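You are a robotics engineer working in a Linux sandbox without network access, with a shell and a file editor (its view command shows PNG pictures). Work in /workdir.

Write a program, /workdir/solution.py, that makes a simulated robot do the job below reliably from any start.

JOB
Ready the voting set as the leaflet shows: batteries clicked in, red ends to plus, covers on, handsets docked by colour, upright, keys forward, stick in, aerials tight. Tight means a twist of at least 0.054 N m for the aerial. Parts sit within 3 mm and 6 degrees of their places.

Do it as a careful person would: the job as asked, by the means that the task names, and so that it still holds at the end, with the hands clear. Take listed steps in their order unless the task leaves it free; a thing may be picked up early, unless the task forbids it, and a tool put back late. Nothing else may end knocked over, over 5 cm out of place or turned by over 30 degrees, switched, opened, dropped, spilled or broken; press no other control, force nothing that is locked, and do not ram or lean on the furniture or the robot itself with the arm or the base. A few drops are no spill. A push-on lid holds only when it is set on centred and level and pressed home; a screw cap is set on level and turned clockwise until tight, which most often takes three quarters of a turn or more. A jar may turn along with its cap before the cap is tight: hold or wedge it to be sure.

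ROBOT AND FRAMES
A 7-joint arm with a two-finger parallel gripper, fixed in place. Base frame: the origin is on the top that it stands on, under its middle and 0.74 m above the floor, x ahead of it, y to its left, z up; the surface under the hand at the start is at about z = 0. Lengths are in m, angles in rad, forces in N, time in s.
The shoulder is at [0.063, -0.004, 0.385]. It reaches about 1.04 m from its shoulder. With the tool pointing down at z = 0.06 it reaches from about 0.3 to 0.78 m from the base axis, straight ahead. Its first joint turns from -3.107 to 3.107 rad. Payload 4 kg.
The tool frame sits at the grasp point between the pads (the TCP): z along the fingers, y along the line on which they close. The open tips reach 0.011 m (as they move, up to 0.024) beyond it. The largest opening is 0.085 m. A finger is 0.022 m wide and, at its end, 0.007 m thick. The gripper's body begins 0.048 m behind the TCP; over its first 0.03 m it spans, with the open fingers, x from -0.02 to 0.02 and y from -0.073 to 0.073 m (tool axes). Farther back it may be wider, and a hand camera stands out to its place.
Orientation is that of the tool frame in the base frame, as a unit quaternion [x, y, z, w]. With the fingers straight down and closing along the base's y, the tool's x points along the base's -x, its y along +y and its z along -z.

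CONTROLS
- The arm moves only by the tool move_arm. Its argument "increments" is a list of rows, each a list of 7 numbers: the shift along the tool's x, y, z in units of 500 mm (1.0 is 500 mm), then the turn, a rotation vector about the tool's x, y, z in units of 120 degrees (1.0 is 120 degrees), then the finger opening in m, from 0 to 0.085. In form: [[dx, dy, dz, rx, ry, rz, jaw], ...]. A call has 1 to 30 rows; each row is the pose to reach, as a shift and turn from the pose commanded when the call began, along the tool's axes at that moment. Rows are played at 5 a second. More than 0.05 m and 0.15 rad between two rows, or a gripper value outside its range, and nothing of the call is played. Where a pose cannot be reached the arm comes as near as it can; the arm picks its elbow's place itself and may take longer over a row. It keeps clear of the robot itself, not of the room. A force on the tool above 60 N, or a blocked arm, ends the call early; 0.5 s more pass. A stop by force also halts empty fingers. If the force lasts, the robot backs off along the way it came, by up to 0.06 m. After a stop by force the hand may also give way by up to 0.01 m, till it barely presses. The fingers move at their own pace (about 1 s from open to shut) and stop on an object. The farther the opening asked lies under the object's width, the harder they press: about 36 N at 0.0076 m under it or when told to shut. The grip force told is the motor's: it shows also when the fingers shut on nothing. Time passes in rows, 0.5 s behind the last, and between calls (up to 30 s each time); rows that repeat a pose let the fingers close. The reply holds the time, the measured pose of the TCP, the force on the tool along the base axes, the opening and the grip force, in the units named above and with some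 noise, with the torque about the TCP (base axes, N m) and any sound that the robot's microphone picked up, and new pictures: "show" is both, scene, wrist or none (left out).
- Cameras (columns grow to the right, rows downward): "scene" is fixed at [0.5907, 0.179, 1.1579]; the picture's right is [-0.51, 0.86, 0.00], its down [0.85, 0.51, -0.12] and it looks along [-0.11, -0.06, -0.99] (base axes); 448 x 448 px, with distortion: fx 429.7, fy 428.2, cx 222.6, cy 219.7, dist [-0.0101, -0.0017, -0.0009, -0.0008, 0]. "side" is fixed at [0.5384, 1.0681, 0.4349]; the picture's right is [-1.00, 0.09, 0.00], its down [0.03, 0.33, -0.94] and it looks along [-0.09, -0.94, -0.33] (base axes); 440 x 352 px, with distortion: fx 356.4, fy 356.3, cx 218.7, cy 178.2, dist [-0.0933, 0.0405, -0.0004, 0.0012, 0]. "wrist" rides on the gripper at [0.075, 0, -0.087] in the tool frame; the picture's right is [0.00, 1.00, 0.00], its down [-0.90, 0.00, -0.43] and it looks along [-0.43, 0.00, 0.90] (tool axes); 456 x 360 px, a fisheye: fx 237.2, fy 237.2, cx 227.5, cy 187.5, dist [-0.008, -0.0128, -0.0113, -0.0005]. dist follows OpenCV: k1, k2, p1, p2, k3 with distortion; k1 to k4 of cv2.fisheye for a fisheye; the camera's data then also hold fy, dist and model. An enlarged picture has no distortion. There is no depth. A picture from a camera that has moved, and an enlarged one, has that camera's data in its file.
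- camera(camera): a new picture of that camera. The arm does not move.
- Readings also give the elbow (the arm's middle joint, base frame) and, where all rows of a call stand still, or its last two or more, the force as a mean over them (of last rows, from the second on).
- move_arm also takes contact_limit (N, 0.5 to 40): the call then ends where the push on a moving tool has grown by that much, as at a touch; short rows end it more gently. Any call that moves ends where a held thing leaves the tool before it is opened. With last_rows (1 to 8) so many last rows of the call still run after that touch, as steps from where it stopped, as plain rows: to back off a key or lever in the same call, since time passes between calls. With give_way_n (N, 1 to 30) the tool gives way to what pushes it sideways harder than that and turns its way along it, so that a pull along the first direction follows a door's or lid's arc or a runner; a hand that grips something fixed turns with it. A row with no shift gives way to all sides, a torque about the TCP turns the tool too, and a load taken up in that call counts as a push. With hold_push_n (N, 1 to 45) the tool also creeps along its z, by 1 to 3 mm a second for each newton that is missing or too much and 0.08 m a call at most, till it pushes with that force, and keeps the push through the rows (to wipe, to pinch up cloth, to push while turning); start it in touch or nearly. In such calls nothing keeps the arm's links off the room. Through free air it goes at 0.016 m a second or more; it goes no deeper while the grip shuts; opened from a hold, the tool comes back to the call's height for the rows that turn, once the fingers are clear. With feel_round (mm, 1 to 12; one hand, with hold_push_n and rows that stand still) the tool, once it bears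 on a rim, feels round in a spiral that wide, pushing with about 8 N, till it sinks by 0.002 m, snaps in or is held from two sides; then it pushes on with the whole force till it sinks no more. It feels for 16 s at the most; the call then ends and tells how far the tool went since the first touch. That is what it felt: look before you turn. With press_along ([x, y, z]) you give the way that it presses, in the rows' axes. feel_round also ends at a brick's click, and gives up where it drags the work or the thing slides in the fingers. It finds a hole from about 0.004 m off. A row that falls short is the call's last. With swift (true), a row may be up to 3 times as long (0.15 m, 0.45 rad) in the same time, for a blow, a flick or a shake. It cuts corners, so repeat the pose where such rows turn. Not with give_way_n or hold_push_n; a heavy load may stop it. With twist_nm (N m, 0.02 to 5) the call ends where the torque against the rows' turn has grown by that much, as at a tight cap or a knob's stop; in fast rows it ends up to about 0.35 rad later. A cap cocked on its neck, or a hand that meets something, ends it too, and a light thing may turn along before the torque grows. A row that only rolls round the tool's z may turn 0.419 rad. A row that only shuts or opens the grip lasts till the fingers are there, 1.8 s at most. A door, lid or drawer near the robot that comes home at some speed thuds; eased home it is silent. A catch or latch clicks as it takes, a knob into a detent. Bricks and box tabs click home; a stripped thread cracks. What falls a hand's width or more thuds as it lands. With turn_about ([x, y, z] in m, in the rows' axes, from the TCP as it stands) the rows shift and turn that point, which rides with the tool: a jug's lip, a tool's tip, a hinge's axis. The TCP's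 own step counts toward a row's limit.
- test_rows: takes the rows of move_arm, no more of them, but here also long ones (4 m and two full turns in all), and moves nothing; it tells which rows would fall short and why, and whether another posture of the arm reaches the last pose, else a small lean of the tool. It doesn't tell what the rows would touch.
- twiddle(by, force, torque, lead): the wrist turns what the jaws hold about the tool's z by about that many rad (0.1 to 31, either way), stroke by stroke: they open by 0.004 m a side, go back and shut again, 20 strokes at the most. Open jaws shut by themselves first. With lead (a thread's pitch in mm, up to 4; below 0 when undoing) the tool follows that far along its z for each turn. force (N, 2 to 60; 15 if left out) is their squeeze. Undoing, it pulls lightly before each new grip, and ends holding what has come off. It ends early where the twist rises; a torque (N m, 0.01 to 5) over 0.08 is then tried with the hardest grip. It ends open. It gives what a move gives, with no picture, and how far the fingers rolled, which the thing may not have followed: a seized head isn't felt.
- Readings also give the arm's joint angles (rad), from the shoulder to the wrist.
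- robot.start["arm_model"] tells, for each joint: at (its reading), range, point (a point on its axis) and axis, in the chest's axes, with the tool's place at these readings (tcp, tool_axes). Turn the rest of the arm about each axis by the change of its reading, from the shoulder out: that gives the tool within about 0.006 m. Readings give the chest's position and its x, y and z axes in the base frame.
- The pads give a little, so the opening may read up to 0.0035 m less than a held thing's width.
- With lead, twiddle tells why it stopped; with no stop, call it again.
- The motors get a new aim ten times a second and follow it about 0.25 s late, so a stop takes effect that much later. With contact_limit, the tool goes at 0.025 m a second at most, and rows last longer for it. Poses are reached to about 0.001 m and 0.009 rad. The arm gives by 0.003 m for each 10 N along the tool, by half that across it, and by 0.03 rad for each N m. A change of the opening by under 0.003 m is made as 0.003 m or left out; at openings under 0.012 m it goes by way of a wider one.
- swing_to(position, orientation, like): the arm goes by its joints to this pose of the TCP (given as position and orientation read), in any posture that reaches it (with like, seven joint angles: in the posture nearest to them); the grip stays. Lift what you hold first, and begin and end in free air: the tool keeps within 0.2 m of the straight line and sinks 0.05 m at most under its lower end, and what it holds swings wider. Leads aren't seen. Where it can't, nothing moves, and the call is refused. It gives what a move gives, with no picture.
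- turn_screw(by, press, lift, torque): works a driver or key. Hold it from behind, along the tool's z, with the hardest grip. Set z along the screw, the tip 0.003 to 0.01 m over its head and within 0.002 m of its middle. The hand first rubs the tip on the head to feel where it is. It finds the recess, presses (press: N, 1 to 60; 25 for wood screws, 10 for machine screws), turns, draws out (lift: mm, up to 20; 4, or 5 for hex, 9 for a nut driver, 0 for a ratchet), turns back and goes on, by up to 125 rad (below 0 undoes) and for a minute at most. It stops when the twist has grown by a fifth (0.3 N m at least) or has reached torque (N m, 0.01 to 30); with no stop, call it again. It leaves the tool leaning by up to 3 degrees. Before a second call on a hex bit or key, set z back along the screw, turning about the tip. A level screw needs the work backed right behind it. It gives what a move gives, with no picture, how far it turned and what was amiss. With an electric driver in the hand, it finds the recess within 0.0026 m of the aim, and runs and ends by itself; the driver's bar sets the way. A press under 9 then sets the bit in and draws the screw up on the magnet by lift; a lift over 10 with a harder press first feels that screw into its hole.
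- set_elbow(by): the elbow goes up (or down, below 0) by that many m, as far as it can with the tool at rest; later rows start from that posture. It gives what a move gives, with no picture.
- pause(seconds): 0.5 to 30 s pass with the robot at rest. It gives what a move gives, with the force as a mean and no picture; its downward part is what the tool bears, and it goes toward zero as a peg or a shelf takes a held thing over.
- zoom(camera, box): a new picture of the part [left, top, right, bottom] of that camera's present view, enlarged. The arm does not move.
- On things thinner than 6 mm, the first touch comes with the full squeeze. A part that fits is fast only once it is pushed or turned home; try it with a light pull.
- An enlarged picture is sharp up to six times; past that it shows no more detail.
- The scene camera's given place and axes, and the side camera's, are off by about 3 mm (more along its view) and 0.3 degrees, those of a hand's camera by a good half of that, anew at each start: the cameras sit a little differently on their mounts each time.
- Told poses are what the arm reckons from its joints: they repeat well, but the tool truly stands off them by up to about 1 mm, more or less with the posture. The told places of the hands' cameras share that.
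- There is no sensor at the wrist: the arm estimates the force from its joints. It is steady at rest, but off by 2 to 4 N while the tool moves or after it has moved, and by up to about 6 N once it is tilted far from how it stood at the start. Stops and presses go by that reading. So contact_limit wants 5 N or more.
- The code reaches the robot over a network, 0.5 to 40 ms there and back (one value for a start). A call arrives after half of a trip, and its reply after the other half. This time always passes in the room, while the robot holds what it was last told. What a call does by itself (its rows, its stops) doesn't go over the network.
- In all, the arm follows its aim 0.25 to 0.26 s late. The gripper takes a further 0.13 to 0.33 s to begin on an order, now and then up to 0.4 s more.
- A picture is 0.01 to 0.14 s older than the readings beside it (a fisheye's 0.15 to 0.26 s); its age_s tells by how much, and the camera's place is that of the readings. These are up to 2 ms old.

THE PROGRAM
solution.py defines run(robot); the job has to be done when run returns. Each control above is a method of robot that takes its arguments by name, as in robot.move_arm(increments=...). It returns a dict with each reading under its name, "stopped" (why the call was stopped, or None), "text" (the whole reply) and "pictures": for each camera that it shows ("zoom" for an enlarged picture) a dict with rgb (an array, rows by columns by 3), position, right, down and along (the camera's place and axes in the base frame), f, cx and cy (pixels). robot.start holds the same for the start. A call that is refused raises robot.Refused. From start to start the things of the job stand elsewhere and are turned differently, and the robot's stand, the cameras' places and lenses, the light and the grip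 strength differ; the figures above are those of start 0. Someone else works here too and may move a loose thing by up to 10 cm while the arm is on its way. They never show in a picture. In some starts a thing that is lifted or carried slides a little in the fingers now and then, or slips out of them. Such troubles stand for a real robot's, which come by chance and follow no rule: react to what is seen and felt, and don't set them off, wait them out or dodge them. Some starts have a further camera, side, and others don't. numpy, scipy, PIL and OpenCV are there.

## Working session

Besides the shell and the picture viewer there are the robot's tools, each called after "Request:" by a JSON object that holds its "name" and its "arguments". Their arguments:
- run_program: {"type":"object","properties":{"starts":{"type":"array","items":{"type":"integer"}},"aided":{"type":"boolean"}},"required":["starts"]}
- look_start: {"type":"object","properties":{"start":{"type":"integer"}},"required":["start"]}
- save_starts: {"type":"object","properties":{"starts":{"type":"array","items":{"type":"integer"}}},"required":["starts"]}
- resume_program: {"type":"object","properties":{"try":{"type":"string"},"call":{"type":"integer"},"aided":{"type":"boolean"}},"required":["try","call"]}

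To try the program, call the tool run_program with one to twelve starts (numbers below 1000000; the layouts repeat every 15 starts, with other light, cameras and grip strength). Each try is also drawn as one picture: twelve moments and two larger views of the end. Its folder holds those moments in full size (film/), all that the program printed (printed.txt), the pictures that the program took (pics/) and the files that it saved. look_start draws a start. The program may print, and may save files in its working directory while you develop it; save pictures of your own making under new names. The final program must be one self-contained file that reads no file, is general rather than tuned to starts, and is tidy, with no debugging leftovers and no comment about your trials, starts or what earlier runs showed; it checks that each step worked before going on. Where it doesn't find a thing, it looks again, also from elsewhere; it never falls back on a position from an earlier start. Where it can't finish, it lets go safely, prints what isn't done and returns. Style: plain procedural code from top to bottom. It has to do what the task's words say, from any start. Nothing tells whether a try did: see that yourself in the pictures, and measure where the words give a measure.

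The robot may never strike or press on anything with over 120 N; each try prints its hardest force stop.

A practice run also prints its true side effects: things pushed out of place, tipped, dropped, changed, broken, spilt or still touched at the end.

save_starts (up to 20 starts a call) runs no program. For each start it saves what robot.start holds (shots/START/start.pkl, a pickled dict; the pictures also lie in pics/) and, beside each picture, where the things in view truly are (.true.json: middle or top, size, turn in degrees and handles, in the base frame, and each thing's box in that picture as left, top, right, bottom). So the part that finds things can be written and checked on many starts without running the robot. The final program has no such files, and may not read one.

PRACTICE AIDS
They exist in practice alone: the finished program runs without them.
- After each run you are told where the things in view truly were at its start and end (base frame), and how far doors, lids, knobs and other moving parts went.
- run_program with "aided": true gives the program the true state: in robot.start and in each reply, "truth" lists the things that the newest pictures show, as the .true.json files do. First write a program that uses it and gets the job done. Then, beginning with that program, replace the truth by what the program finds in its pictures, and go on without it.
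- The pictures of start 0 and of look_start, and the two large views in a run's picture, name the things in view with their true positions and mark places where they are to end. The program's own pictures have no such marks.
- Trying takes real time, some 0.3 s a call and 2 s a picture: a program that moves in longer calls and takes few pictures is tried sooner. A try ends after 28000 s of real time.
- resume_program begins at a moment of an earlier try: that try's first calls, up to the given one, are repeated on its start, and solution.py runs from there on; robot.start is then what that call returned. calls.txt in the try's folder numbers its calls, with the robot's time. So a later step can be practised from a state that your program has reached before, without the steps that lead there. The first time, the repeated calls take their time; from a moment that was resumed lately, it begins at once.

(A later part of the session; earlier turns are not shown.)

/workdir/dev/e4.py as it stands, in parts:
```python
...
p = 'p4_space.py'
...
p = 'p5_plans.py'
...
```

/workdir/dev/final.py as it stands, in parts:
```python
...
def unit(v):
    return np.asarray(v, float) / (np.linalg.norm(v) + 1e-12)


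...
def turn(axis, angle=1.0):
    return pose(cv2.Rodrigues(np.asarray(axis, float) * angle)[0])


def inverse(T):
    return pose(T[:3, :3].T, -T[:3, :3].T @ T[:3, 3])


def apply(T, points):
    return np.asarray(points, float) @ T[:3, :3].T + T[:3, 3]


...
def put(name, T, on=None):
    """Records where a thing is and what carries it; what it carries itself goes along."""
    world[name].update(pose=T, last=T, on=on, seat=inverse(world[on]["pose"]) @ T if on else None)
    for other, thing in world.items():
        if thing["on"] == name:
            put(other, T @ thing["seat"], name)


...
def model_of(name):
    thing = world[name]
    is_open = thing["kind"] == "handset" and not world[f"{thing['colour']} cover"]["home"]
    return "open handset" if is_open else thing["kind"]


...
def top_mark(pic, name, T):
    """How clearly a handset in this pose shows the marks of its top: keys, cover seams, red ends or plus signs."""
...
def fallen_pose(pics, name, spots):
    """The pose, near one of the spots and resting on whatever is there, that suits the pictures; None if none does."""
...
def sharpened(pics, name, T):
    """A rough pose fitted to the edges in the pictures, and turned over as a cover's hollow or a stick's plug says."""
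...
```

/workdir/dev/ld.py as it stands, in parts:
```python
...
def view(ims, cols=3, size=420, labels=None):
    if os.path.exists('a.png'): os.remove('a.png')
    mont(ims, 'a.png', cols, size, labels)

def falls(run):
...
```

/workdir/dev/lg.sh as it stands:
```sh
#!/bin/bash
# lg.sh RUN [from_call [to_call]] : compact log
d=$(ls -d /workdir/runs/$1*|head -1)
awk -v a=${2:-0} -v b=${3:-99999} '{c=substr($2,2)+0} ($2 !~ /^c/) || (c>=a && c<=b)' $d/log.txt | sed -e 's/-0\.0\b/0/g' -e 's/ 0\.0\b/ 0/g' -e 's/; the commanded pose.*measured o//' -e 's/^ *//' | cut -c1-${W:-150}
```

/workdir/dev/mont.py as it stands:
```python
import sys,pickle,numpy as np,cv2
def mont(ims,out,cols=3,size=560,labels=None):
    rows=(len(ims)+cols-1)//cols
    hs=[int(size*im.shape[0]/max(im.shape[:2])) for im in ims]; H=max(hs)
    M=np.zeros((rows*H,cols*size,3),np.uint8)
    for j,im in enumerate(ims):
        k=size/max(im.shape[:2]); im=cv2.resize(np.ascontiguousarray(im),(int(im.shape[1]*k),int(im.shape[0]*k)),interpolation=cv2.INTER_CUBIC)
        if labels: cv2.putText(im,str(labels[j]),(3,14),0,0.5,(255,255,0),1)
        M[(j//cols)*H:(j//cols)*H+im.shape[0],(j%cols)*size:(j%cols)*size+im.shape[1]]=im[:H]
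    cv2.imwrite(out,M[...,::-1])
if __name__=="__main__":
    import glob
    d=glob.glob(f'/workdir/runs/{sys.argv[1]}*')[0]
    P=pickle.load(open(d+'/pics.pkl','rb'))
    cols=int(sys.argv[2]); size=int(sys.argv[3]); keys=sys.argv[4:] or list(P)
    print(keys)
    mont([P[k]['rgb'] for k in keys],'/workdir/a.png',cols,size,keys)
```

```bash
cd /workdir/dev; cat p5_plans.py; cat tail_dev.py; cat slip_x.py; cat ld.py t_fall.py
```

```text
# ---------------------------------------------------------------- keeping track

def add(name, kind, colour=None):
    """Enters a thing. It is "home" once fitted, "unsure" till it is looked for, "odd" if not flat on the table."""
    world[name] = {"kind": kind, "colour": colour, "pose": None, "last": None, "on": None, "home": False,
                   "unsure": False, "odd": False, "top known": False, "balked": 0, "blanks": []}


def put(name, T, on=None):
    """Records where a thing is and what carries it; what it carries itself goes along."""
    world[name].update(pose=T, last=T, on=on, seat=inverse(world[on]["pose"]) @ T if on else None)
    for other, thing in world.items():
        if thing["on"] == name:
            put(other, T @ thing["seat"], name)


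def forget(name):
    for member in family(name):
        world[member]["pose"] = None


def family(name):
    return [name] + [member for other in world if name and world[other]["on"] == name for member in family(other)]


def names(kind):
    return [name for name, thing in world.items() if thing["kind"] == kind]


def model_of(name):
    thing = world[name]
    is_open = thing["kind"] == "handset" and not world[f"{thing['colour']} cover"]["home"]
    return "open handset" if is_open else thing["kind"]


def shape_of(name):
    return SHAPES[model_of(name)]


def body_of(name):
    return placed(shape_of(name), world[name]["pose"])


def extent(name):
    """The heights of a thing's lowest and highest point."""
    T = world[name]["pose"]
    half = np.abs(T[2, :3]) @ HALF[world[name]["kind"]]
    return T[2, 3] - half, T[2, 3] + half


def stands(name):
    return abs(world[name]["pose"][2, np.argmax(HALF[world[name]["kind"]])]) > 0.9


# ---------------------------------------------------------------- choosing grasps and places

GRIP_DEPTHS = {"handset": (0.025, 0.014), "cover": (0.02,), "stick": (0.022, 0.015), "aerial": (0.028,),
               "battery": (0.02,)}


def grasps(name):
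    """Ways to take a thing as it rests, each with the tool's pose, the width gripped and a cost."""
    T, kind = levelled(world[name]["pose"]), world[name]["kind"]
    tilt = world[name]["pose"] @ inverse(T)
    half, up = HALF[kind], np.argmax(np.abs(T[2, :3]))
    bottom, top = T[2, 3] - half[up], T[2, 3] + half[up]
    sides = [(np.arctan2(T[1, k], T[0, k]), 2 * half[k], half[3 - up - k]) for k in range(3) if k != up]
    if kind == "aerial" and stands(name):
        sides = [(sides[0][0] + a * DEG, 0.014, 0) for a in range(0, 180, 15)]
    found = []
    for (across, width, length), side in itertools.product(sides, (90 * DEG, -90 * DEG)):
        if width > 0.07:
            continue
        spare = length - 0.016
        offsets = (0, spare, -spare) if spare > 0.005 else (0,)
        if model_of(name) == "open handset" and up == 1:
            offsets = offsets[1:]
        pitches = np.array((0, 15, -15, 30, -30, 45, -45, 57, -57)) * DEG
        for offset, pitch, depth in itertools.product(offsets, pitches, GRIP_DEPTHS[kind]):
            anchor = apply(flat(*T[:2, 3], top - depth + 0.008, across + side), (offset, 0, 0))
            gripped = 0.011 if kind == "aerial" and apply(inverse(T), anchor)[2] > 0.015 else width
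            tool = hand_down(anchor, across + side, pitch) @ shift(z=0.008 - tip_reach(gripped))
            pads = np.vstack([pad(gripped + spread, k)[0] for spread in (0, 0.016) for k in (1, -1)])
            tool[2, 3] += max(0, bottom + (0.0043 if top - bottom > 0.012 else 0.003)
                              - apply(tool, pad(gripped, 1)[0])[:, 2].min())
            tool = tilt @ tool
            tool[2, 3] += max(0, 0.002 - apply(tool, pads)[:, 2].min())
            cost = np.arccos(min(1, -tool[2, 2])) + 0.3 * bool(offset) + 0.6 * (depth < GRIP_DEPTHS[kind][0])
            cost += 0.6 * (kind == "battery" and width > 0.02) + 0.2 * (width > 0.06)
            cost += 1.5 * (kind == "stick") * np.arccos(np.clip(-tool[:3, 2] @ T[:3, 2], 0, 1))
            if tool[2, 2] < -0.45:
                found.append(dict(tool=tool, width=gripped, pitch=pitch, offset=offset, cost=cost))
    return found


def passable(paths, balls, boxes):
    """For rows of tool poses to be passed in a straight line: the posture at the first, and a cost."""
    paths = np.array(paths)
    steps = np.concatenate([paths[:, :-1] * (1 - t) + paths[:, 1:] * t for t in np.linspace(0, 1, 4)], 1)
    free = room(steps, balls, boxes).reshape(len(paths), -1).min(1)
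    large = balls[balls[:, 3] > 0.01]
    free = np.minimum(free, height(steps, large).reshape(len(paths), -1).min(1) - 0.003)
    first, cost = np.zeros((len(paths), 7)), np.where(free > 0.0015, 100 * np.maximum(0.008 - free, 0), np.inf)
    i = np.flatnonzero(cost < np.inf)
    if len(i):
        first[i], effort = postures(paths[i, 0])
        q = first[i]
        for k in range(paths.shape[1]):
            q, reached = solve(paths[i, k], q)
            effort = np.where(reached & (arm_room(q, boxes) > 0.005), np.maximum(effort, strain(q)), np.inf)
        cost[i] += effort
    return first, cost


def way_out(name, grasp, boxes):
    """Shifts that lift a gripped thing clear: straight up, or first out from under the robot's stand."""
    back = -unit(grasp["tool"][:3, 2] * [1, 1, 0]) * (grasp["pitch"] != 0)
    hand, load = hand_balls(grasp["width"]), thing_balls(world[name]["kind"], grasp["held"])
    around = STAND if world[name]["odd"] else obstacles(family(name) + [world[name]["on"]])
    for way in [[0.06 * Z]] + [[z * Z, z * Z + 0.06 * back, 0.06 * Z + 0.08 * back] for z in (0.03, 0.012)]:
        stops = [moved(grasp["tool"], v) for v in way]
        tools = [between(a, b, t) for a, b in zip([grasp["tool"]] + stops, stops) for t in (0.34, 0.67, 1)]
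        if room(tools, hand, boxes).min() > 0.001 and room(tools[1:], load, around).min() > 0.002:
            if solve(stops[-1:], grasp["q"][None])[1][0]:
                return way
    return None


def open_grasps(name, options, boxes):
    """Those of the grasps that the arm can get to and lift the thing from, the easiest first."""
    thing, found = world[name], []
    core = [(thing["pose"], HALF[thing["kind"]] - 0.004)]
    if thing["odd"]:
        boxes = [(moved(T, -0.003 * Z), half) for T, half in boxes]
    for width in {option["width"] for option in options}:
        batch = [option for option in options if option["width"] == width]
        paths = [[option["tool"] @ shift(z=-0.055), option["tool"]] for option in batch]
        openings = (width + 0.016, width + 0.008)
        firsts, costs = zip(*[passable(paths, hand_balls(opening), boxes + core) for opening in openings])
        costs = np.array(costs) + [[0], [0.4]]
        for i, (option, k) in enumerate(zip(batch, costs.argmin(0))):
            if costs[k, i] < np.inf:
                cost = option["cost"] + costs[k, i] + 0.1 * np.abs(firsts[k][i] - bot["joints"]).max()
                cost += sum(np.all(np.less(gap(option["tool"], miss), (0.008, 0.2))) for miss in bot["misses"])
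                found.append(dict(option, opening=openings[k], hover=paths[i][0], q=firsts[k][i], cost=cost,
                                  held=inverse(option["tool"]) @ thing["pose"]))
    found = [dict(grasp, way=way_out(name, grasp, boxes)) for grasp in sorted(found, key=lambda g: g["cost"])[:40]]
    return [grasp for grasp in found if grasp["way"]]


def best_pair(options, goals, boxes, rise):
    """The cheapest of the grasps together with one of the goals (pose, cost) that it can bring the thing to."""
    best = None
    for width in {option["width"] for option in options}:
        pairs = [(option, goal, extra) for option in options if option["width"] == width for goal, extra in goals]
        tools = [goal @ inverse(option["held"]) for option, goal, _ in pairs]
        pairs = [(*pair, tool) for pair, tool in zip(pairs, tools) if tool[2, 2] < -0.45]
        if not pairs:
            continue
        first, cost = passable([[moved(pair[3], rise * Z), pair[3]] for pair in pairs], hand_balls(width + 0.008), boxes)
        for (option, goal, extra, tool), q, c in zip(pairs, first, cost):
            c += option["cost"] + extra + 0.08 * np.abs(q - option["q"]).max()
            if c < (best["total"] if best else np.inf):
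                best = dict(option, goal=goal, goal_q=q, total=c)
    return best


def free_spots(name):
    """Places on the table with room round them for a thing, the handiest first."""
    radius = HALF[world[name]["kind"]].max()
    spots = bot["table"]
    reach = np.linalg.norm(spots[:, :2] - bot["points"][1, :2], axis=1)
    spots, reach = spots[(reach > 0.32) & (reach < 0.66)], reach[(reach > 0.32) & (reach < 0.66)]
    free = distance(spots[:, None] + np.outer((0.005, 0.07), Z), radius, obstacles(family(name)))
    loose = [thing["pose"][:3, 3] for other, thing in world.items() if other == name
             or thing["kind"] in RESTS and thing["pose"] is not None and thing["on"] is None]
    cost = 40 * np.maximum(0.06 - free, 0) + 8 * np.maximum(np.abs(reach - 0.48) - 0.08, 0)
    cost += 6 * np.maximum(0.08 - inland(spots), 0) + np.linalg.norm(spots - world[name]["pose"][:3, 3], axis=1)
    cost += 2 * np.linalg.norm(spots[:, None] - loose, axis=2).mean(1)
    chosen = []
    for spot in spots[np.argsort(cost)[:200]][free[np.argsort(cost)[:200]] > 0.015]:
        if all(np.linalg.norm(spot - other) > 0.06 for other in chosen):
            chosen.append(spot)
    return chosen[:8]


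def can_rest(held, rests):
    """Whether a thing held like this can be set down in one of these attitudes, with the hand above it."""
    return any((how @ inverse(held))[2, 2] < -0.45 for how in rests)


def plan_aside(name, options, rests, next_grip=None):
    """A grasp and a free place at which to set the thing down in one of the given attitudes, handy for a next grip."""
    kind, boxes = world[name]["kind"], obstacles(family(name))
    options = [option for option in options if can_rest(option["held"], rests)][:10]
    for spot in free_spots(name) if options else ():
        goals = [resting(kind, how, *spot, yaw * DEG) for how in rests for yaw in range(0, 360, 30)]
        costs = np.zeros(len(goals))
        if next_grip is not None:
            paths = [[goal @ inverse(next_grip) @ shift(z=z) for z in (-0.055, 0)] for goal in goals]
            costs = 2 * passable(paths, hand_balls(0.066), boxes)[1]
        plan = best_pair(options, list(zip(goals, costs)), boxes, 0.06)
        if plan:
            return plan
    return None


def attitude(T):
    """How a thing in this pose rests, apart from its place and heading."""
    if T is None:
        return LEVEL
    k = np.argmax(np.abs(T[2, :3]))
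    up, ahead = np.eye(3)[k] * np.sign(T[2, k]), np.eye(3)[(k + 1) % 3]
    return pose(np.array([ahead, np.cross(up, ahead), up]))


# ================================================================ development logging
import pickle, traceback, time, functools
_log = open("log.txt", "w")
_state = {"depth": 0, "n": 0, "clock": 0, "calls": 0}


def log(*a):
    _log.write(f"{_state['clock']:7.1f} c{_state['calls']:<5d} " + " " * _state["depth"] + " ".join(str(x) for x in a) + "\n")
    _log.flush()


def show(T):
    return "None" if T is None else "[" + " ".join(f"{v:.1f}" for v in np.r_[T[:3, 3] * 1000, rotvec(T) / DEG]) + "]"


def _brief(v):
    if isinstance(v, np.ndarray):
        return show(v) if v.shape == (4, 4) else str(np.round(v, 4).tolist()) if v.size < 8 else "arr"
        return "{" + " ".join(f"{k}={v[k]:.3f}" for k in ("pitch", "offset", "width", "opening", "cost", "total") if k in v) + "}"
    if isinstance(v, float):
        return f"{v:.4f}"
    return "fn" if callable(v) else "list" if isinstance(v, list) and v and not isinstance(v[0], str) else str(v)


def _trace(name, result=True):
    inner = globals()[name]

    def outer(*a, **k):
        log(name, *map(_brief, a))
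        _state["depth"] += 1
        try:
            r = inner(*a, **k)
            if r is not None and result:
                log("->", _brief(r))
            return r
        finally:
            _state["depth"] -= 1
    globals()[name] = outer


for _n in ("survey take line_up press feel_in set_down move_aside press_home "
           "calibrate trouble let_go examine").split() + _EXTRA:
    _trace(_n)
_note = note


def note(reply, still=False):
    _state["clock"] = reply["clock"]
    _note(reply, still)
    heard = [l for l in reply["text"].split("\n") if l.startswith(("heard", "fingers rolled"))]
    if reply["stopped"] or heard:
        log("!!", (reply["stopped"] or "")[:110], heard, "z", round(reply["position"][2] * 1000, 1), "F", reply["force"], "w", reply["width"])
    _all.write(f"{reply['clock']} c{_state['calls']} {show(bot['tool'])} F {reply['force']} M {reply['torque']} w {reply['width']} {reply['grip_force']} q {reply['joint angles']}\n")
    return reply


_all = open("all.txt", "w")
_fit = fit
_fits = []


def fit(layers, T, slack, axes=LEVEL, reaches=(12, 7, 4, 2.5, 2)):
    T2, share = _fit(layers, T, slack, axes, reaches)
    _fits.append((layers[0][0], [l[1:] for l in layers], T, T2, share))
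    del _fits[:-60]
    return T2, share


def _draw_fit(what, name):
    if not _fits:
        return
    now = world[name]["pose"] if name else None
    pic, layers, T, T2, share = next((f for f in _fits if f[3] is now), max(_fits, key=lambda f: f[4]))
    _state["n"] += 1
    im = np.clip(pic["image"] * (0.6 + 0.4 * pic["seen"][..., None]), 0, 255).astype(np.uint8)
    for shape, _ in layers:
        s, n, b = outline(pic, shape, T2)
        for u in project(pic, apply(T2, s)) + n * b[:, None] if len(s) else ():
            cv2.circle(im, tuple(int(v) for v in np.round(np.clip(u, -999, 999) * 8)), 5, (255, 0, 255), -1, cv2.LINE_AA, 3)
    cv2.imwrite(f"f{_state['n']:03d}.jpg", im[..., ::-1])
    pickle.dump(({k: v for k, v in pic.items() if k not in ("image", "hsv", "maps")}, name, _fits[0][2], bot["gain"], bot["tool"]), _pics)
    log(f"{what} f{_state['n']:03d}", name, "d", show(inverse(_fits[0][2]) @ T2), f"share {share:.2f}", "at", show(T2))


_pics = open("fits.pkl", "wb")


def _watch(fn):
    inner = globals()[fn]

    def outer(*a, **k):
        name = a[0] if a else bot["holds"]
        _fits.clear()
        try:
            return inner(*a, **k)
        finally:
            _draw_fit(fn, name)
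    globals()[fn] = outer


for _n in ("regard", "locate", "calibrate"):
    _watch(_n)
_spot = spot


def spot(pic, wanted):
    r = _spot(pic, wanted)
    _state["n"] += 1
    im = np.clip(pic["image"] * (0.6 + 0.4 * pic["seen"][..., None]), 0, 255).astype(np.uint8)
    for name, thing in world.items():
        if thing["pose"] is not None and name not in r:
            for P, _ in body_of(name):
                cv2.polylines(im, [cv2.convexHull(project(pic, P).astype(np.int32))], True, (255, 0, 255), 1)
    cv2.imwrite(f"f{_state['n']:03d}.jpg", im[100:-100, 100:, ::-1])
    log(f"overview f{_state['n']:03d}")
    return r


_look_around = look_around


def look_around():
    before = {n: t["pose"] for n, t in world.items()}
    _look_around()
    for n, T in before.items():
        if T is not None and not world[n]["on"] and (gap(T, world[n]["pose"])[0] > 0.004 or gap(T, world[n]["pose"])[1] > 0.08):
            log("moved", n, show(inverse(T) @ world[n]["pose"]))


_low_way = low_way


def low_way(goal, q):
    t0 = time.process_time()
    way = _low_way(goal, q)
    if way is None:
        log("NO LOW WAY", show(bot["tool"]), show(goal))
    else:
        P = np.array(way)[:, :3, 3]
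        log("low way len %.2f top %.3f %.1fs" % (np.linalg.norm(np.diff(P, axis=0), axis=1).sum(), P[:, 2].max(), time.process_time() - t0), "q", np.round(q, 2).tolist())
    return way


_follow = follow


def follow(way):
    r = _follow(way)
    log("followed", "miss %.4f" % gap(bot["tool"], way[-1])[0], "q", np.round(bot["joints"], 2).tolist())
    return r


_top_mark = top_mark


def top_mark(pic, name, T):
    r = _top_mark(pic, name, T)
    _state["marks"] = _state.get("marks", []) + [r]
    if len(_state["marks"]) == 2:
        log("top lead %.2f" % (_state["marks"][0] - r))
        _state["marks"] = []
    return r


_fallen_pose = fallen_pose
_falls = open("falls.pkl", "wb")


def fallen_pose(pics, name, spots):
    state = pickle.dumps(({k: v for k, v in bot.items() if k != "robot"}, world))
    t0 = time.process_time()
    T = _fallen_pose(pics, name, spots)
    _state["n"] += 1
    ims = []
    for pic in pics:
        im = np.clip(pic["image"] * (0.6 + 0.4 * pic["seen"][..., None]), 0, 255).astype(np.uint8)
        if T is not None:
            for P, _ in placed(SHAPES[world[name]["kind"]], T):
                cv2.polylines(im, [cv2.convexHull(project(pic, P).astype(np.int32))], True, (255, 0, 255), 1)
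            for k, c in ((0, (255, 0, 0)), (2, (0, 255, 255))):
                a, b = project(pic, apply(T, [(0, 0, 0), np.eye(3)[k] * 0.02])).astype(int)
                cv2.line(im, tuple(map(int, a)), tuple(map(int, b)), c, 1)
            if len(pics) == 1 and "table" in pic:
                u, v = np.clip(project(pic, T[:3, 3]).astype(int), 100, 830)
                im = im[v - 100:v + 100, u - 100:u + 100]
        ims.append(cv2.resize(im, (500, 500)))
    ims and cv2.imwrite(f"f{_state['n']:03d}.jpg", np.hstack(ims)[..., ::-1])
    truth = [t for t in _state.get("truth", []) if world[name]["kind"] in t["name"] and (world[name]["colour"] not in COLOURS or world[name]["colour"] in t["name"])]
    near = (T if T is not None else world[name]["last"])[:3, 3]
    truth = min(truth, key=lambda t: np.linalg.norm(t["centre"] - near)) if truth else None
    log(f"fallen f{_state['n']:03d}", name, show(T), "yaw %.0f tilt %.0f" % (yaw_of(T) / DEG, np.arccos(np.clip(T[2, 2], -1, 1)) / DEG) if T is not None else "",
        "truth", truth and (truth["centre"], truth["yaw"], truth["tilt"]), "%.1fs" % (time.process_time() - t0))
    pickle.dump(([{k: (v.astype(np.float16) if k in ("image", "seen") else v) for k, v in pic.items() if k not in ("hsv", "maps", "rgb", "table")} for pic in pics], name, spots.astype(np.float32), state, truth), _falls)
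    _falls.flush()
    return T


class _Robot:
    def __init__(self, robot):
        self._robot, self.Refused, self.start = robot, robot.Refused, robot.start

    def __getattr__(self, name):
        def call(**k):
            if name in ("move_arm", "swing_to", "twiddle"):
                pickle.dump(({k: v for k, v in bot.items() if k != "robot"}, world), _states.setdefault("f", open("states.pkl", "wb")) if "f" not in _states else _states["f"])
                pickle.dump(_state["calls"], _states["f"])
            _state["calls"] += 1
            try:
                reply = getattr(self._robot, name)(**k)
                if reply.get("truth"):
                    t = reply["truth"]
                    t = t if isinstance(t, list) else t.get("things", t)
                    _state["truth"] = t + [o for o in _state.get("truth", []) if o["name"] not in [n["name"] for n in t]]
                return reply
            except self.Refused as e:
                log("REFUSED", name, str(e)[:200])
                raise
        return call


_states = {}
_run = run


def run(robot):
    try:
        if robot.start["clock"] == 0:
            pickle.dump(robot.start, open("start.pkl", "wb"))
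            _run(_Robot(robot))
        else:
            _resume(_Robot(robot))
    except Exception:
        log(traceback.format_exc())
        print("CRASH", traceback.format_exc()[-300:])
    log("end")
    _all.close()
    _pics.close()
    _falls.close()


def _restore(robot, folder, call, skip_survey=True):
    import glob, os
    folder = glob.glob("/workdir/runs/" + folder + "*")[0]
    f = open(folder + "/states.pkl", "rb")
    while True:
        try:
            s, c = pickle.load(f), pickle.load(f)
        except Exception:
            break
        if c > call:
            break
        state = s
    bot.update(state[0]); world.update(state[1])
    bot["robot"] = robot
    bot.update({"calibrated": True}); bot.setdefault("misses", [])
    global survey
    if skip_survey:
        real = survey

        def survey():
            global survey
            survey = real
    for t in world.values():
        t.setdefault("odd", False), t.setdefault("unsure", False), t.setdefault("top known", False), t.setdefault("balked", 0), t.setdefault("blanks", [])
    _state["calls"] = call
    now = robot.start
    path = folder + "/start.pkl"
    robot.start = pickle.load(open(path if os.path.exists(path) else "/workdir/shots/%s/start.pkl" % folder.split("start")[-1], "rb"))
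    pickle.dump(robot.start, open("start.pkl", "wb"))
    if "position" in now:
        note(now)


def _auto(robot, skip_survey=True):
    import glob
    now = robot.start
    for path in sorted(glob.glob("/workdir/runs/*/all.txt")):
        for line in open(path):
            w = line.replace("[", " ").split()
            if len(w) > 4 and abs(float(w[0]) - now["clock"]) < 0.06 and np.abs(np.array(w[2:5], float) / 1000 - now["position"]).max() < 0.001:
                _restore(robot, path.split("/")[-2], int(w[1][1:]), skip_survey)
                log("RESUMED", path, w[1])
                return
    raise Exception("no such moment")


def _resume(robot):
    _auto(robot)
    left = work()
    finish()
    print("Not done:", left)

_dice = np.random.default_rng(SEED)
_budget = BUDGET
_follow2 = follow


def follow(way):
    kind = world[bot["holds"]]["kind"]
    length = np.cumsum([0] + [gap(a, b)[0] for a, b in zip(way, way[1:])])
    if _budget.get(kind, 0) and _dice.random() < CHANCE:
        _budget[kind] -= 1
        k = int(np.searchsorted(length, _dice.uniform(-0.03, min(0.3, length[-1]))))
        if k:
            _follow2(way[:k + 1])
        log("TEST drop", bot["holds"], show(world[bot["holds"]]["pose"]))
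        bot["robot"].move_arm(increments=[[0, 0, 0, 0, 0, 0, min(0.085, bot["width"] + 0.01)]] * 2)
        play([LEVEL] * 3)
    return _follow2(way)
import pickle, sys, numpy as np
sys.path.insert(0, '/workdir/dev')
import final as F
def load(run, call):
    import glob; f = open(glob.glob(f'/workdir/runs/{run}*')[0] + '/states.pkl', 'rb'); best = None
    while True:
        try:
            s = pickle.load(f); c = pickle.load(f)
        except Exception: break
        if c > call: break
        best = s, c
    (b, w), c = best
    F.bot.clear(); F.bot.update(b); F.world.clear(); F.world.update(w)
    return c
def show(T):
    return "None" if T is None else "[" + " ".join(f"{v:.1f}" for v in np.r_[T[:3, 3] * 1000, F.rotvec(T) / F.DEG]) + "]"
import glob, cv2, os
def fits(run):
    f = open(glob.glob(f'/workdir/runs/{run}*')[0] + '/fits.pkl', 'rb'); out = []
    while True:
        try: out.append(pickle.load(f))
        except Exception: return out
def repic(rec, width=None):
    raw, name, T, gain, tool = rec
    pic = F.prepared(raw, gain); pic['pose'] = raw['pose']
    if width is None: pic['seen'] = raw['seen']
    else: F.hide(pic, F.placed(F.fingers(width), tool), 4)
    return pic
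def overlay(pic, layers, T, gamma=1):
    im = np.clip(255 * (pic["image"] / 255) ** gamma * (0.6 + 0.4 * pic["seen"][..., None]), 0, 255).astype(np.uint8)
    for shape, _ in layers:
        s, n, b = F.outline(pic, shape, T)
        for u in F.project(pic, F.apply(T, s)) + n * b[:, None] if len(s) else ():
            cv2.circle(im, tuple(int(v) for v in np.round(np.clip(u, -999, 999) * 8)), 5, (255, 0, 255), -1, cv2.LINE_AA, 3)
    return im
from mont import mont
def view(ims, cols=3, size=420, labels=None):
    if os.path.exists('a.png'): os.remove('a.png')
    mont(ims, 'a.png', cols, size, labels)

def falls(run):
    f = open(glob.glob(f'/workdir/runs/{run}*')[0] + '/falls.pkl', 'rb')
    while True:
        try: pics, name, spots, state, truth = pickle.load(f)
        except Exception: return
        for pic in pics:
            pic['image'] = pic['image'].astype(np.float32); pic['seen'] = pic['seen'].astype(np.float32)
            pic['hsv'] = cv2.cvtColor(pic['image'] + 3, cv2.COLOR_RGB2HSV); pic['maps'] = {}
        b, w = pickle.loads(state)
        F.bot.clear(); F.bot.update(b); F.world.clear(); F.world.update(w)
        yield pics, name, spots.astype(float), truth
def err(name, T, truth):
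    if T is None: return 'None'
    k = F.world[name]['kind']
    dy = (F.yaw_of(T) / F.DEG - truth['yaw'] + 90) % 180 - 90
    tilt = np.arccos(np.clip(T[2, 2], -1, 1)) / F.DEG if k != 'battery' else np.arcsin(abs(T[2, 0])) / F.DEG
    return '(%5.1f %5.1f %5.1f y%4.0f t%4.0f)' % (*(T[:3, 3] - truth['centre']) * 1000, dy, tilt)
def rawpic(run, name):
    import json
    d = glob.glob(f'/workdir/runs/{run}*')[0] + '/pics/' + name
    raw = json.load(open(d + '.json')); raw['rgb'] = cv2.imread(d + '.png')[..., ::-1].copy()
    return {k: np.array(v) if isinstance(v, list) else v for k, v in raw.items()}
from ld import *
import time
kinds = sys.argv[1].split(',')
for run in sys.argv[2:]:
    seen = set()
    for pics, name, spots, truth in falls(run):
        if not any(k in name for k in kinds): continue
        key = (name, len(pics), str(truth and truth['centre']))
        if key in seen: continue
        seen.add(key)
        t0 = time.time()
        T = F.fallen_pose(pics, name, spots)
        s = ''
        if T is not None and len(pics) > 1:
            T2 = F.unrolled(F.world[name]['kind'], F.sharpened(pics, name, T)); s = err(name, T2, truth) + ' zaxis %s' % np.round(T2[:3, 2], 2)
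        print(run[-10:], name, len(pics), truth and (truth['centre'], truth['yaw'], truth['tilt']), err(name, T, truth), s, '%.1fs' % (time.time() - t0))
```

```bash
cd /workdir/dev; ls /workdir/runs | tail -50 | tr '\n' ' '; cat > t_top.py <<'E'
from ld import *
for run in sys.argv[1:]:
    for pics, name, spots, truth in falls(run):
        if 'handset' not in name or len(pics) < 2: continue
        T = F.fallen_pose(pics, name, spots)
        if T is None: print(run, name, None, truth and (truth['centre'], truth['yaw'], truth['tilt'])); continue
        T = F.sharpened(pics, name, T)
        F.put(name, T)
        out = []
        for pic in pics:
            eye = F.unit(F.apply(F.inverse(T), pic['pose'][:3, 3]))
            out.append((np.round(eye, 2).tolist(), round(float(F.top_mark(pic, name, T)), 2), round(float(F.top_mark(pic, name, T @ F.turn(F.Z, np.pi))), 2)))
        print(run, name, F.model_of(name), 'x', np.round(T[:3, 0], 2), 'z', np.round(T[:3, 2], 2), truth and (truth['centre'], truth['yaw'], truth['tilt']), out)
E
for r in $(ls /workdir/runs | grep -E '^0(3[0-9])'); do [ -s /workdir/runs/$r/falls.pkl ] && grep -q "fallen.*handset" /workdir/runs/$r/log.txt && echo $r; done
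```

```text
008_start8 009_start8 010_start8 011_start8 012_start8 013_start8 014_start8 015_start8 016_start8 017_start8 018_start8 019_start8 020_start8 021_start2 021_start8 021_start9 022_start8 023_start8 024_start8 025_start8 026_start8 027_start6 027_start8 027_start9 028_start0 028_start1 028_start3 029_start0 029_start2 029_start3 030_start2 031_start0 032_start3 033_start10 033_start4 033_start5 033_start7 034_start4 035_start11 035_start12 035_start13 035_start14 035_start4 036_start11 037_start11 038_start11 039_start13 039_start6 039_start8 039_start9 033_start10
033_start4
034_start4
035_start12
035_start13
039_start13
039_start6
039_start8
039_start9
```

```bash
cd /workdir/dev; python3 t_top.py 033_start10 033_start4 034_start4 035_start12 035_start13 039_start13 039_start6 039_start8 039_start9 2>&1 | cut -c1-260
```

```text
033_start10 green handset handset x [0.97 0.25 0.01] z [-0.02  0.03  1.  ] ([0.416, 0.33, 0.012], 14.0, 0) [([0.29, 0.15, 0.94], -4.7, -4.86), ([-0.32, 0.53, 0.78], -4.77, -4.88)]
033_start10 green handset handset x [0.97 0.25 0.01] z [-0.01  0.03  1.  ] ([0.416, 0.33, 0.012], 15.0, 0) [([0.29, 0.16, 0.94], -4.73, -4.89), ([0.33, -0.57, 0.75], -4.76, -4.96)]
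033_start4 blue handset open handset x [ 0.72 -0.7  -0.  ] z [-0.   -0.01  1.  ] ([0.638, -0.263, 0.012], -44.0, 0) [([0.25, 0.21, 0.95], 2.16, 1.8), ([-0.44, 0.43, 0.79], nan, nan)]
033_start4 blue handset open handset x [ 0.72 -0.7  -0.  ] z [-0. -0.  1.] ([0.638, -0.263, 0.012], -44.0, 0) [([0.25, 0.21, 0.95], 2.16, 1.8), ([-0.44, 0.42, 0.79], nan, nan)]
033_start4 blue handset open handset x [ 0.72 -0.7  -0.  ] z [-0.   -0.01  1.  ] ([0.638, -0.263, 0.012], -44.0, 0) [([0.25, 0.21, 0.95], 2.22, 1.87), ([-0.44, 0.43, 0.79], nan, nan)]
033_start4 blue handset open handset x [ 0.71 -0.7  -0.01] z [-0.   -0.01  1.  ] ([0.638, -0.263, 0.012], -44.0, 0) [([0.25, 0.21, 0.95], 2.17, 1.82), ([-0.45, 0.42, 0.79], nan, nan)]
033_start4 blue handset open handset x [ 0.71 -0.7  -0.  ] z [-0.   -0.01  1.  ] ([0.638, -0.263, 0.012], -44.0, 0) [([0.24, 0.21, 0.95], 2.19, 1.84), ([-0.45, 0.42, 0.79], nan, nan)]
033_start4 blue handset open handset x [ 0.71 -0.7  -0.01] z [-0.   -0.01  1.  ] ([0.638, -0.263, 0.012], -44.0, 0) [([0.24, 0.21, 0.95], 2.18, 1.82), ([-0.45, 0.42, 0.79], nan, nan)]
033_start4 blue handset open handset x [ 0.72 -0.7  -0.  ] z [-0. -0.  1.] ([0.638, -0.263, 0.012], -44.0, 0) [([0.25, 0.2, 0.95], 2.2, 1.84), ([-0.44, 0.42, 0.79], nan, nan)]
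034_start4 blue handset open handset x [ 0.72 -0.7  -0.  ] z [-0.   -0.01  1.  ] ([0.599, -0.285, 0.012], -44.0, 0) [([0.25, 0.21, 0.95], 2.18, 1.81), ([-0.44, 0.42, 0.79], nan, nan)]
035_start12 green handset handset x [ 0. -0.  1.] z [-0.87  0.5   0.  ] ([0.43, 0.369, 0.062], 150.0, 90) [([0.95, 0.32, -0.08], -5.17, -5.13), ([0.76, 0.16, 0.62], -4.75, -4.83)]
035_start12 green handset handset x [ 0. -0.  1.] z [0.13 0.99 0.  ] ([0.468, 0.233, 0.062], 82.0, 90) [([0.94, 0.21, 0.27], -5.07, -5.07), ([0.77, 0.5, -0.39], -3.88, -3.98)]
035_start13 green handset open handset x [-0.53 -0.85 -0.01] z [-0.01 -0.    1.  ] ([0.228, 0.375, 0.012], -122.0, 0) [([-0.18, 0.3, 0.94], 2.36, 2.08), ([-0.55, -0.32, 0.77], nan, nan)]
039_start13 green handset open handset x [-0.76 -0.65 -0.01] z [-0.   -0.01  1.  ] ([0.256, 0.277, 0.012], -140.0, 0) [([-0.26, 0.22, 0.94], 2.29, 1.94), ([-0.42, -0.49, 0.76], nan, nan)]
039_start13 orange handset open handset x [-0.52 -0.85 -0.01] z [-0.01 -0.01  1.  ] ([0.352, 0.246, 0.012], -121.0, 0) [([-0.18, 0.3, 0.94], 0.75, 0.0), ([-0.56, -0.32, 0.77], 0.73, 0.0)]
039_start13 orange handset handset x [-0.52 -0.85 -0.02] z [-0.01 -0.01  1.  ] ([0.355, 0.25, 0.012], -121.0, 0) [([-0.19, 0.3, 0.94], -5.21, -5.41), ([-0.56, -0.32, 0.76], -5.37, -5.46)]
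039_start13 orange handset handset x [ 0.01 -0.01  1.  ] z [ 0.61  0.79 -0.  ] ([0.357, 0.113, 0.062], 53.0, 90) [([0.94, 0.26, 0.21], -5.4, -5.4), ([0.76, -0.39, 0.52], -5.2, -5.23)]
039_start13 green handset handset x [-0.65  0.76 -0.  ] z [-0.01 -0.01  1.  ] ([0.305, 0.273, 0.012], 131.0, 0) [([-0.23, -0.27, 0.93], -4.76, -5.02), ([0.47, -0.44, 0.76], -4.82, -4.95)]
039_start13 blue handset handset x [-0.46 -0.89 -0.01] z [ 0.   -0.01  1.  ] ([0.31, 0.464, 0.012], -117.0, 0) [([-0.16, 0.31, 0.94], -5.25, -5.43), ([-0.58, -0.28, 0.76], -5.2, -5.28)]
039_start6 green handset open handset x [-0.3  -0.95  0.01] z [ 0.05 -0.01  1.  ] ([0.246, 0.1, 0.012], -108.0, 0) [([-0.56, 0.27, 0.79], nan, nan), ([0.3, 0.53, 0.79], nan, nan)]
039_start6 green handset open handset x [-0.39 -0.92 -0.  ] z [ 0.05 -0.02  1.  ] ([0.291, 0.206, 0.012], -113.0, 0) [([-0.31, 0.08, 0.95], 2.31, 2.01), ([0.24, 0.55, 0.8], nan, nan)]
039_start6 green handset handset x [-0.27 -0.96  0.  ] z [ 0.01 -0.    1.  ] ([0.308, 0.219, 0.012], -106.0, 0) [([-0.32, -0.1, 0.94], -4.69, -5.07), ([-0.17, 0.6, 0.78], -4.72, -5.01)]
039_start6 blue handset handset x [ 0.43 -0.9  -0.01] z [-0.01 -0.01  1.  ] ([0.391, 0.222, 0.012], -64.0, 0) [([-0.12, 0.32, 0.94], -5.1, -5.31), ([0.59, 0.22, 0.77], -5.03, -5.31)]
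039_start8 green handset open handset x [0.37 0.93 0.  ] z [ 0.01 -0.    1.  ] ([0.191, 0.06, 0.012], -111.0, 0) [([0.22, -0.58, 0.78], nan, nan), ([0.52, 0.22, 0.82], nan, nan)]
039_start8 green handset open handset x [-0.43 -0.9  -0.  ] z [ 0. -0.  1.] ([0.283, 0.23, 0.012], -116.0, 0) [([-0.14, 0.3, 0.94], 2.35, 1.92), ([-0.57, -0.28, 0.77], nan, nan)]
039_start8 green handset handset x [-0.59 -0.8  -0.  ] z [-0.01  0.    1.  ] ([0.315, 0.364, 0.012], -126.0, 0) [([-0.2, 0.28, 0.94], -4.55, -4.92), ([-0.51, -0.37, 0.78], -4.74, -4.95)]
039_start8 blue handset handset x [ 0.43 -0.9  -0.  ] z [-0.01 -0.01  1.  ] ([0.403, 0.189, 0.012], -64.0, 0) [([0.15, 0.32, 0.94], -4.89, -5.18), ([-0.57, 0.29, 0.77], -5.09, -5.22)]
039_start9 green handset open handset x [0.82 0.57 0.01] z [-0.   -0.01  1.  ] ([0.203, -0.146, 0.012], -145.0, 0) [([0.13, -0.62, 0.77], nan, nan), ([-0.48, -0.08, 0.88], 1.67, 2.11)]
039_start9 green handset open handset x [0.76 0.65 0.  ] z [ 0.01 -0.01  1.  ] ([0.346, -0.028, 0.012], -140.0, 0) [([0.64, 0.05, 0.77], nan, nan), ([0.04, -0.63, 0.77], nan, nan)]
039_start9 green handset None ([0.354, -0.027, 0.012], -137.0, 0)
039_start9 green handset None ([0.354, -0.027, 0.012], -137.0, 0)
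039_start9 green handset open handset x [-0.71 -0.7  -0.01] z [-0.01 -0.    1.  ] ([0.354, -0.027, 0.012], -137.0, 0) [([-0.25, 0.24, 0.94], 0.74, 0.0), ([0.37, 0.45, 0.81], 0.64, 0.0)]
039_start9 green handset open handset x [-0.73 -0.69 -0.01] z [ 0.01 -0.02  1.  ] ([0.316, -0.006, 0.012], -137.0, 0) [([-0.47, 0.42, 0.78], 0.7, 0.0), ([0.44, 0.44, 0.78], 0.66, 0.0)]
039_start9 orange handset handset x [-0.72 -0.7  -0.  ] z [ 0.01 -0.01  1.  ] ([0.344, 0.208, 0.012], -136.0, 0) [([-0.24, -0.24, 0.94], -4.88, -5.2), ([-0.45, 0.45, 0.77], -5.04, -5.26)]
039_start9 green handset handset x [ 0. -0.  1.] z [-0.99 -0.11  0.  ] ([0.402, -0.362, 0.062], -174.0, 90) [([0.94, -0.33, 0.05], -4.64, -4.63), ([0.76, 0.09, 0.64], -4.46, -4.56)]
```

```bash
cd /workdir/dev; cat > t.py <<'E'
from ld import *
ims=[]
for run in ['035_start12','039_start13','039_start9']:
    for pics, name, spots, truth in falls(run):
        if 'handset' not in name or len(pics) < 2 or truth['tilt'] < 45: continue
        ims += [np.clip(p['image'],0,255).astype(np.uint8) for p in pics]
view(ims, 4, 380)
E
python3 t.py
```

```text
(no output)
```

View /workdir/dev/a.png

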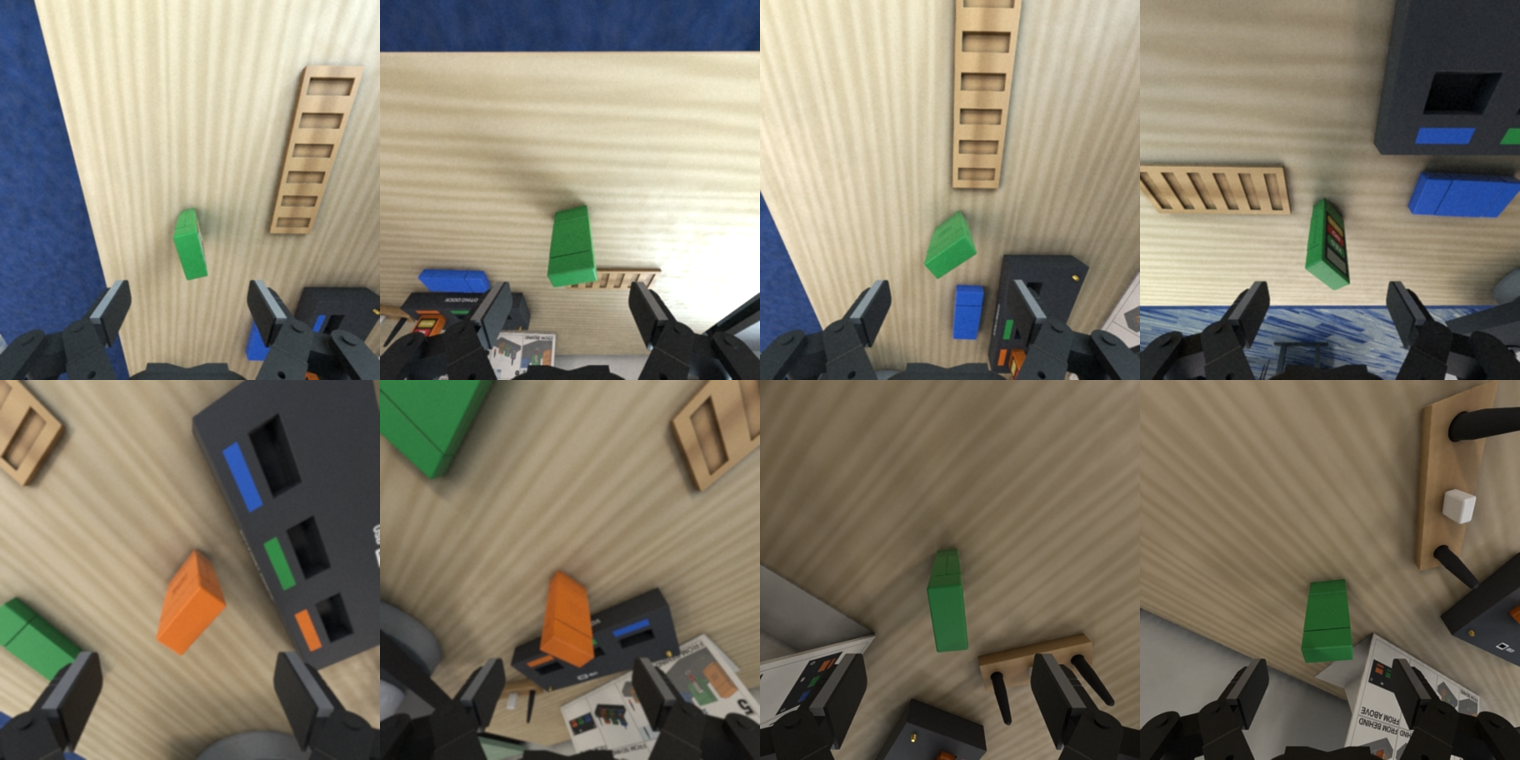

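```bash
cd /workdir/dev; ./lg.sh 039_start13 925 1010 | cut -c1-200 | head -70
```

```text
1170.8 c925       -> 0.0691
1170.8 c925      let_go
1172.6 c926       -> orange handset
1174.1 c927   take orange handset fn
1180.4 c933    top lead 0.02
1180.4 c933    locate f083 orange handset d [-0.9 0.8 -1.0 0.1 0 0] share 0.81 at [349.2 168.5 61.1 -69.0 -69.4 -69.0]
1190.9 c941    -> {pitch=0.000 offset=0.000 width=0.050 opening=0.066 cost=0.010 total=0.667}
1190.9 c941   line_up fn dock
1190.9 c941    low way len 0.21 top 0.218 0.5s q [-0.12, 0.23, 0.01, 2.35, 0.01, 0.55, -0.92]
1193.3 c942    followed miss 0.0004 q [0.47, 0.39, 0.15, 2.24, -0.13, 0.51, 0.7]
1193.3 c942    TEST drop orange handset [356.5 112.8 131.2 -95.5 -47.6 -95.5]
1195.9 c944    trouble the orange handset slipped out of the fingers
1197.4 c945   survey
1203.3 c952    fallen f084 orange handset [358.1 113.5 62.0 -93.3 -47.7 -94.2] yaw -85 tilt 89 truth ([0.357, 0.113, 0.062], 53.0, 90) 0.9s
1203.3 c952    overview f085
1203.3 c952    examine orange handset
1217.4 c960     fallen f086 orange handset [355.8 113.8 61.9 -40.7 82.5 42.6] yaw 103 tilt 89 truth ([0.357, 0.113, 0.062], 53.0, 90) 1.3s
1217.4 c960   take orange handset fn
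1217.4 c960   move_aside orange handset list
1217.4 c960    take orange handset fn
1217.4 c960    move_aside orange handset list
1217.4 c960     take orange handset fn
1228.9 c967      top lead 0.13
1228.9 c967      locate f087 orange handset d [0.3 0.4 -0.4 0 0 0] share 0.96 at [356.2 113.9 61.7 -41.2 83.0 41.2]
1240.8 c976      -> {pitch=-0.524 offset=0.000 width=0.023 opening=0.039 cost=0.558 total=1.052}
1240.8 c976     set_down [350.0 170.0 25.0 -69.3 69.3 -69.3]
1240.8 c976      line_up fn
1240.8 c976       low way len 0.15 top 0.181 0.3s q [1.21, 1.29, 0.34, 1.29, 0.2, 1.5, -2.65]
1246.0 c978       followed miss 0.0007 q [1.27, 1.31, 0.45, 1.3, 0.11, 1.48, -2.57]
1247.0 c980       regard f088 orange handset d [-1.4 -0.6 0 0 0 0] share 0.97 at [349.5 171.0 85.8 -69.3 69.2 -69.1]
1247.0 c981       -> [350.0 170.0 25.0 -69.3 69.3 -69.3]
1252.6 c985      press 0.0171 3
1256.2 c990       -> 0.0326
1256.2 c990      let_go
1257.3 c991       -> orange handset
1259.0 c992    move_aside orange handset list
1259.0 c992     take orange handset fn
1270.5 c998      moved rack [-1.9 6.5 0 0 0 -0.6]
1270.5 c999      top lead 0.05
1270.5 c999      locate f089 orange handset d [0.1 0.1 -0.5 0 -0.2 0] share 0.99 at [351.3 170.0 24.9 -69.1 69.5 -69.5]
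1280.2 c1005     top lead -0.01
1280.2 c1005     locate f090 orange handset d [0.9 0.3 0.3 0 0 0] share 0.99 at [351.1 168.9 24.6 -69.2 69.4 -69.4]
```

```bash
cd /workdir/dev; grep -n "fallen\|TEST\|trouble" /workdir/runs/039_start13/log.txt | awk '$2>0' | grep -i "aerial" | cut -c1-190 | head -20; echo;  grep -n "fallen\|TEST\|trouble" /workdir/runs/039_start8/log.txt | grep -i "aerial" | cut -c1-190 | head -20
```

```text
657: 1790.4 c1429     TEST drop aerial 2 [173.7 -194.1 109.3 0.3 -0.4 -165.0]
658: 1793.8 c1431     trouble the aerial 2 slipped out of the fingers
660: 1798.8 c1438   fallen f124 aerial 2 [201.1 -30.2 7.0 61.9 -79.5 -81.4] yaw -105 tilt 89 truth ([0.199, -0.031, 0.007], -105.0, 90) 0.8s
663: 1819.8 c1449    fallen f126 aerial 2 [198.7 -29.0 6.9 62.5 -80.8 -77.1] yaw -103 tilt 92 truth ([0.199, -0.031, 0.007], -105.0, 90) 1.5s
707: 1936.5 c1531      trouble the aerial 2 cannot be brought to its place in this grip
801: 2311.0 c1728   trouble the aerial 2 slipped out of the fingers
803: 2318.5 c1736   fallen f150 aerial 2 [1026.9 335.1 33.3 -65.7 147.6 67.3] yaw -140 tilt 135 truth ([0.522, 0.015, 0.091], -143.0, 0) 0.9s
806: 2337.9 c1745    fallen f152 aerial 2 [1094.2 316.4 39.2 124.9 -79.0 5.1] yaw -60 tilt 148 truth ([0.522, 0.015, 0.091], -143.0, 0) 1.3s
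809: 2337.9 c1745   trouble the aerial 2 lies where the hand cannot get at it
812: 2351.1 c1754   fallen f153 aerial 2 [1026.7 335.0 33.1 -53.6 155.8 69.6] yaw -148 tilt 134 truth ([0.522, 0.015, 0.091], -143.0, 0) 0.9s
816: 2370.5 c1763    fallen f155 aerial 2 [1095.8 316.8 38.6 124.6 -76.4 2.4] yaw -58 tilt 146 truth ([0.522, 0.015, 0.091], -143.0, 0) 1.3s
820: 2370.5 c1763   trouble the aerial 2 lies where the hand cannot get at it
823: 2383.9 c1772   fallen f156 aerial 2 [1029.6 333.3 34.3 49.5 -18.1 71.7] yaw 65 tilt 49 truth ([0.522, 0.015, 0.091], -143.0, 0) 0.9s
827: 2403.8 c1781    fallen f158 aerial 2 [1105.9 303.0 43.8 11.1 29.8 127.8] yaw 131 tilt 25 truth ([0.522, 0.015, 0.091], -143.0, 0) 1.4s
831: 2403.8 c1781   trouble the aerial 2 lies where the hand cannot get at it
834: 2417.6 c1790   fallen f159 aerial 2 [1029.8 333.3 33.8 51.2 -15.3 67.2] yaw 59 tilt 50 truth ([0.522, 0.015, 0.091], -143.0, 0) 0.9s
838: 2436.9 c1799    fallen f161 aerial 2 [1094.5 313.0 40.3 115.2 -98.2 14.4] yaw -77 tilt 150 truth ([0.522, 0.015, 0.091], -143.0, 0) 1.4s
842: 2436.9 c1799   trouble the aerial 2 lies where the hand cannot get at it
845: 2450.3 c1808   fallen f162 aerial 2 [1026.7 336.2 32.9 -76.8 139.0 66.8] yaw -132 tilt 134 truth ([0.522, 0.015, 0.091], -143.0, 0) 0.9s
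848: 2469.5 c1816    fallen f164 aerial 2 [1087.3 312.1 44.1 102.5 -132.1 15.4] yaw -105 tilt 164 truth ([0.522, 0.015, 0.091], -143.0, 0) 1.3s

514: 1509.2 c1170   TEST drop aerial 1 [342.4 -210.7 109.8 -0.2 0.2 -154.5]
515: 1512.5 c1172   trouble the aerial 1 slipped out of the fingers
517: 1518.1 c1179   fallen f097 aerial 1 [584.5 -520.9 7.0 41.1 -80.5 26.6] yaw -42 tilt 89 truth ([0.343, -0.21, 0.05], -168.0, 0) 0.8s
520: 1534.8 c1187    fallen f099 aerial 1 [581.5 -525.0 6.9 41.5 -85.8 29.3] yaw -75 tilt 94 truth ([0.343, -0.21, 0.05], -168.0, 0) 1.2s
526: 1534.8 c1187    trouble the aerial 1 lies where the hand cannot get at it
528: 1546.1 c1193   fallen f100 aerial 1 [585.1 -520.6 6.9 37.8 -83.6 32.8] yaw -47 tilt 90 truth ([0.343, -0.21, 0.05], -168.0, 0) 0.8s
531: 1561.3 c1200    fallen f102 aerial 1 [612.5 -494.2 7.0 43.5 -85.0 27.6] yaw -70 tilt 94 truth ([0.343, -0.21, 0.05], -168.0, 0) 1.3s
538: 1561.3 c1200    trouble the aerial 1 lies where the hand cannot get at it
540: 1573.4 c1206   fallen f103 aerial 1 [585.3 -518.3 8.9 34.6 -81.2 31.4] yaw -4 tilt 87 truth ([0.343, -0.21, 0.05], -168.0, 0) 0.7s
543: 1588.8 c1213    fallen f105 aerial 1 [563.9 -545.1 11.0 42.1 95.7 109.9] yaw 138 tilt 84 truth ([0.343, -0.21, 0.05], -168.0, 0) 1.2s
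547: 1588.8 c1213   trouble the aerial 1 lies where the hand cannot get at it
549: 1596.4 c1220   fallen f106 aerial 1 [585.6 -519.9 7.0 36.8 -83.0 31.6] yaw -35 tilt 89 truth ([0.343, -0.21, 0.05], -168.0, 0) 0.8s
552: 1611.0 c1227    fallen f108 aerial 1 [596.2 -510.0 6.9 44.1 -83.4 26.1] yaw -61 tilt 93 truth ([0.343, -0.21, 0.05], -168.0, 0) 1.2s
559: 1611.0 c1227    trouble the aerial 1 lies where the hand cannot get at it
561: 1624.2 c1234   fallen f109 aerial 1 [585.2 -519.9 7.6 35.1 -83.0 32.5] yaw -15 tilt 89 truth ([0.343, -0.21, 0.05], -168.0, 0) 0.8s
564: 1638.8 c1241    fallen f111 aerial 1 [617.6 -489.1 6.9 43.4 -84.3 27.0] yaw -66 tilt 94 truth ([0.343, -0.21, 0.05], -168.0, 0) 1.3s
571: 1638.8 c1241    trouble the aerial 1 lies where the hand cannot get at it
573: 1652.0 c1248   fallen f112 aerial 1 [585.9 -518.7 7.7 35.0 -82.9 32.6] yaw -11 tilt 88 truth ([0.343, -0.21, 0.05], -168.0, 0) 0.8s
576: 1667.4 c1255    fallen f114 aerial 1 [564.3 -544.9 9.0 46.1 97.5 108.3] yaw 136 tilt 87 truth ([0.343, -0.21, 0.05], -168.0, 0) 1.2s
583: 1667.4 c1255    trouble the aerial 1 lies where the hand cannot get at it
```

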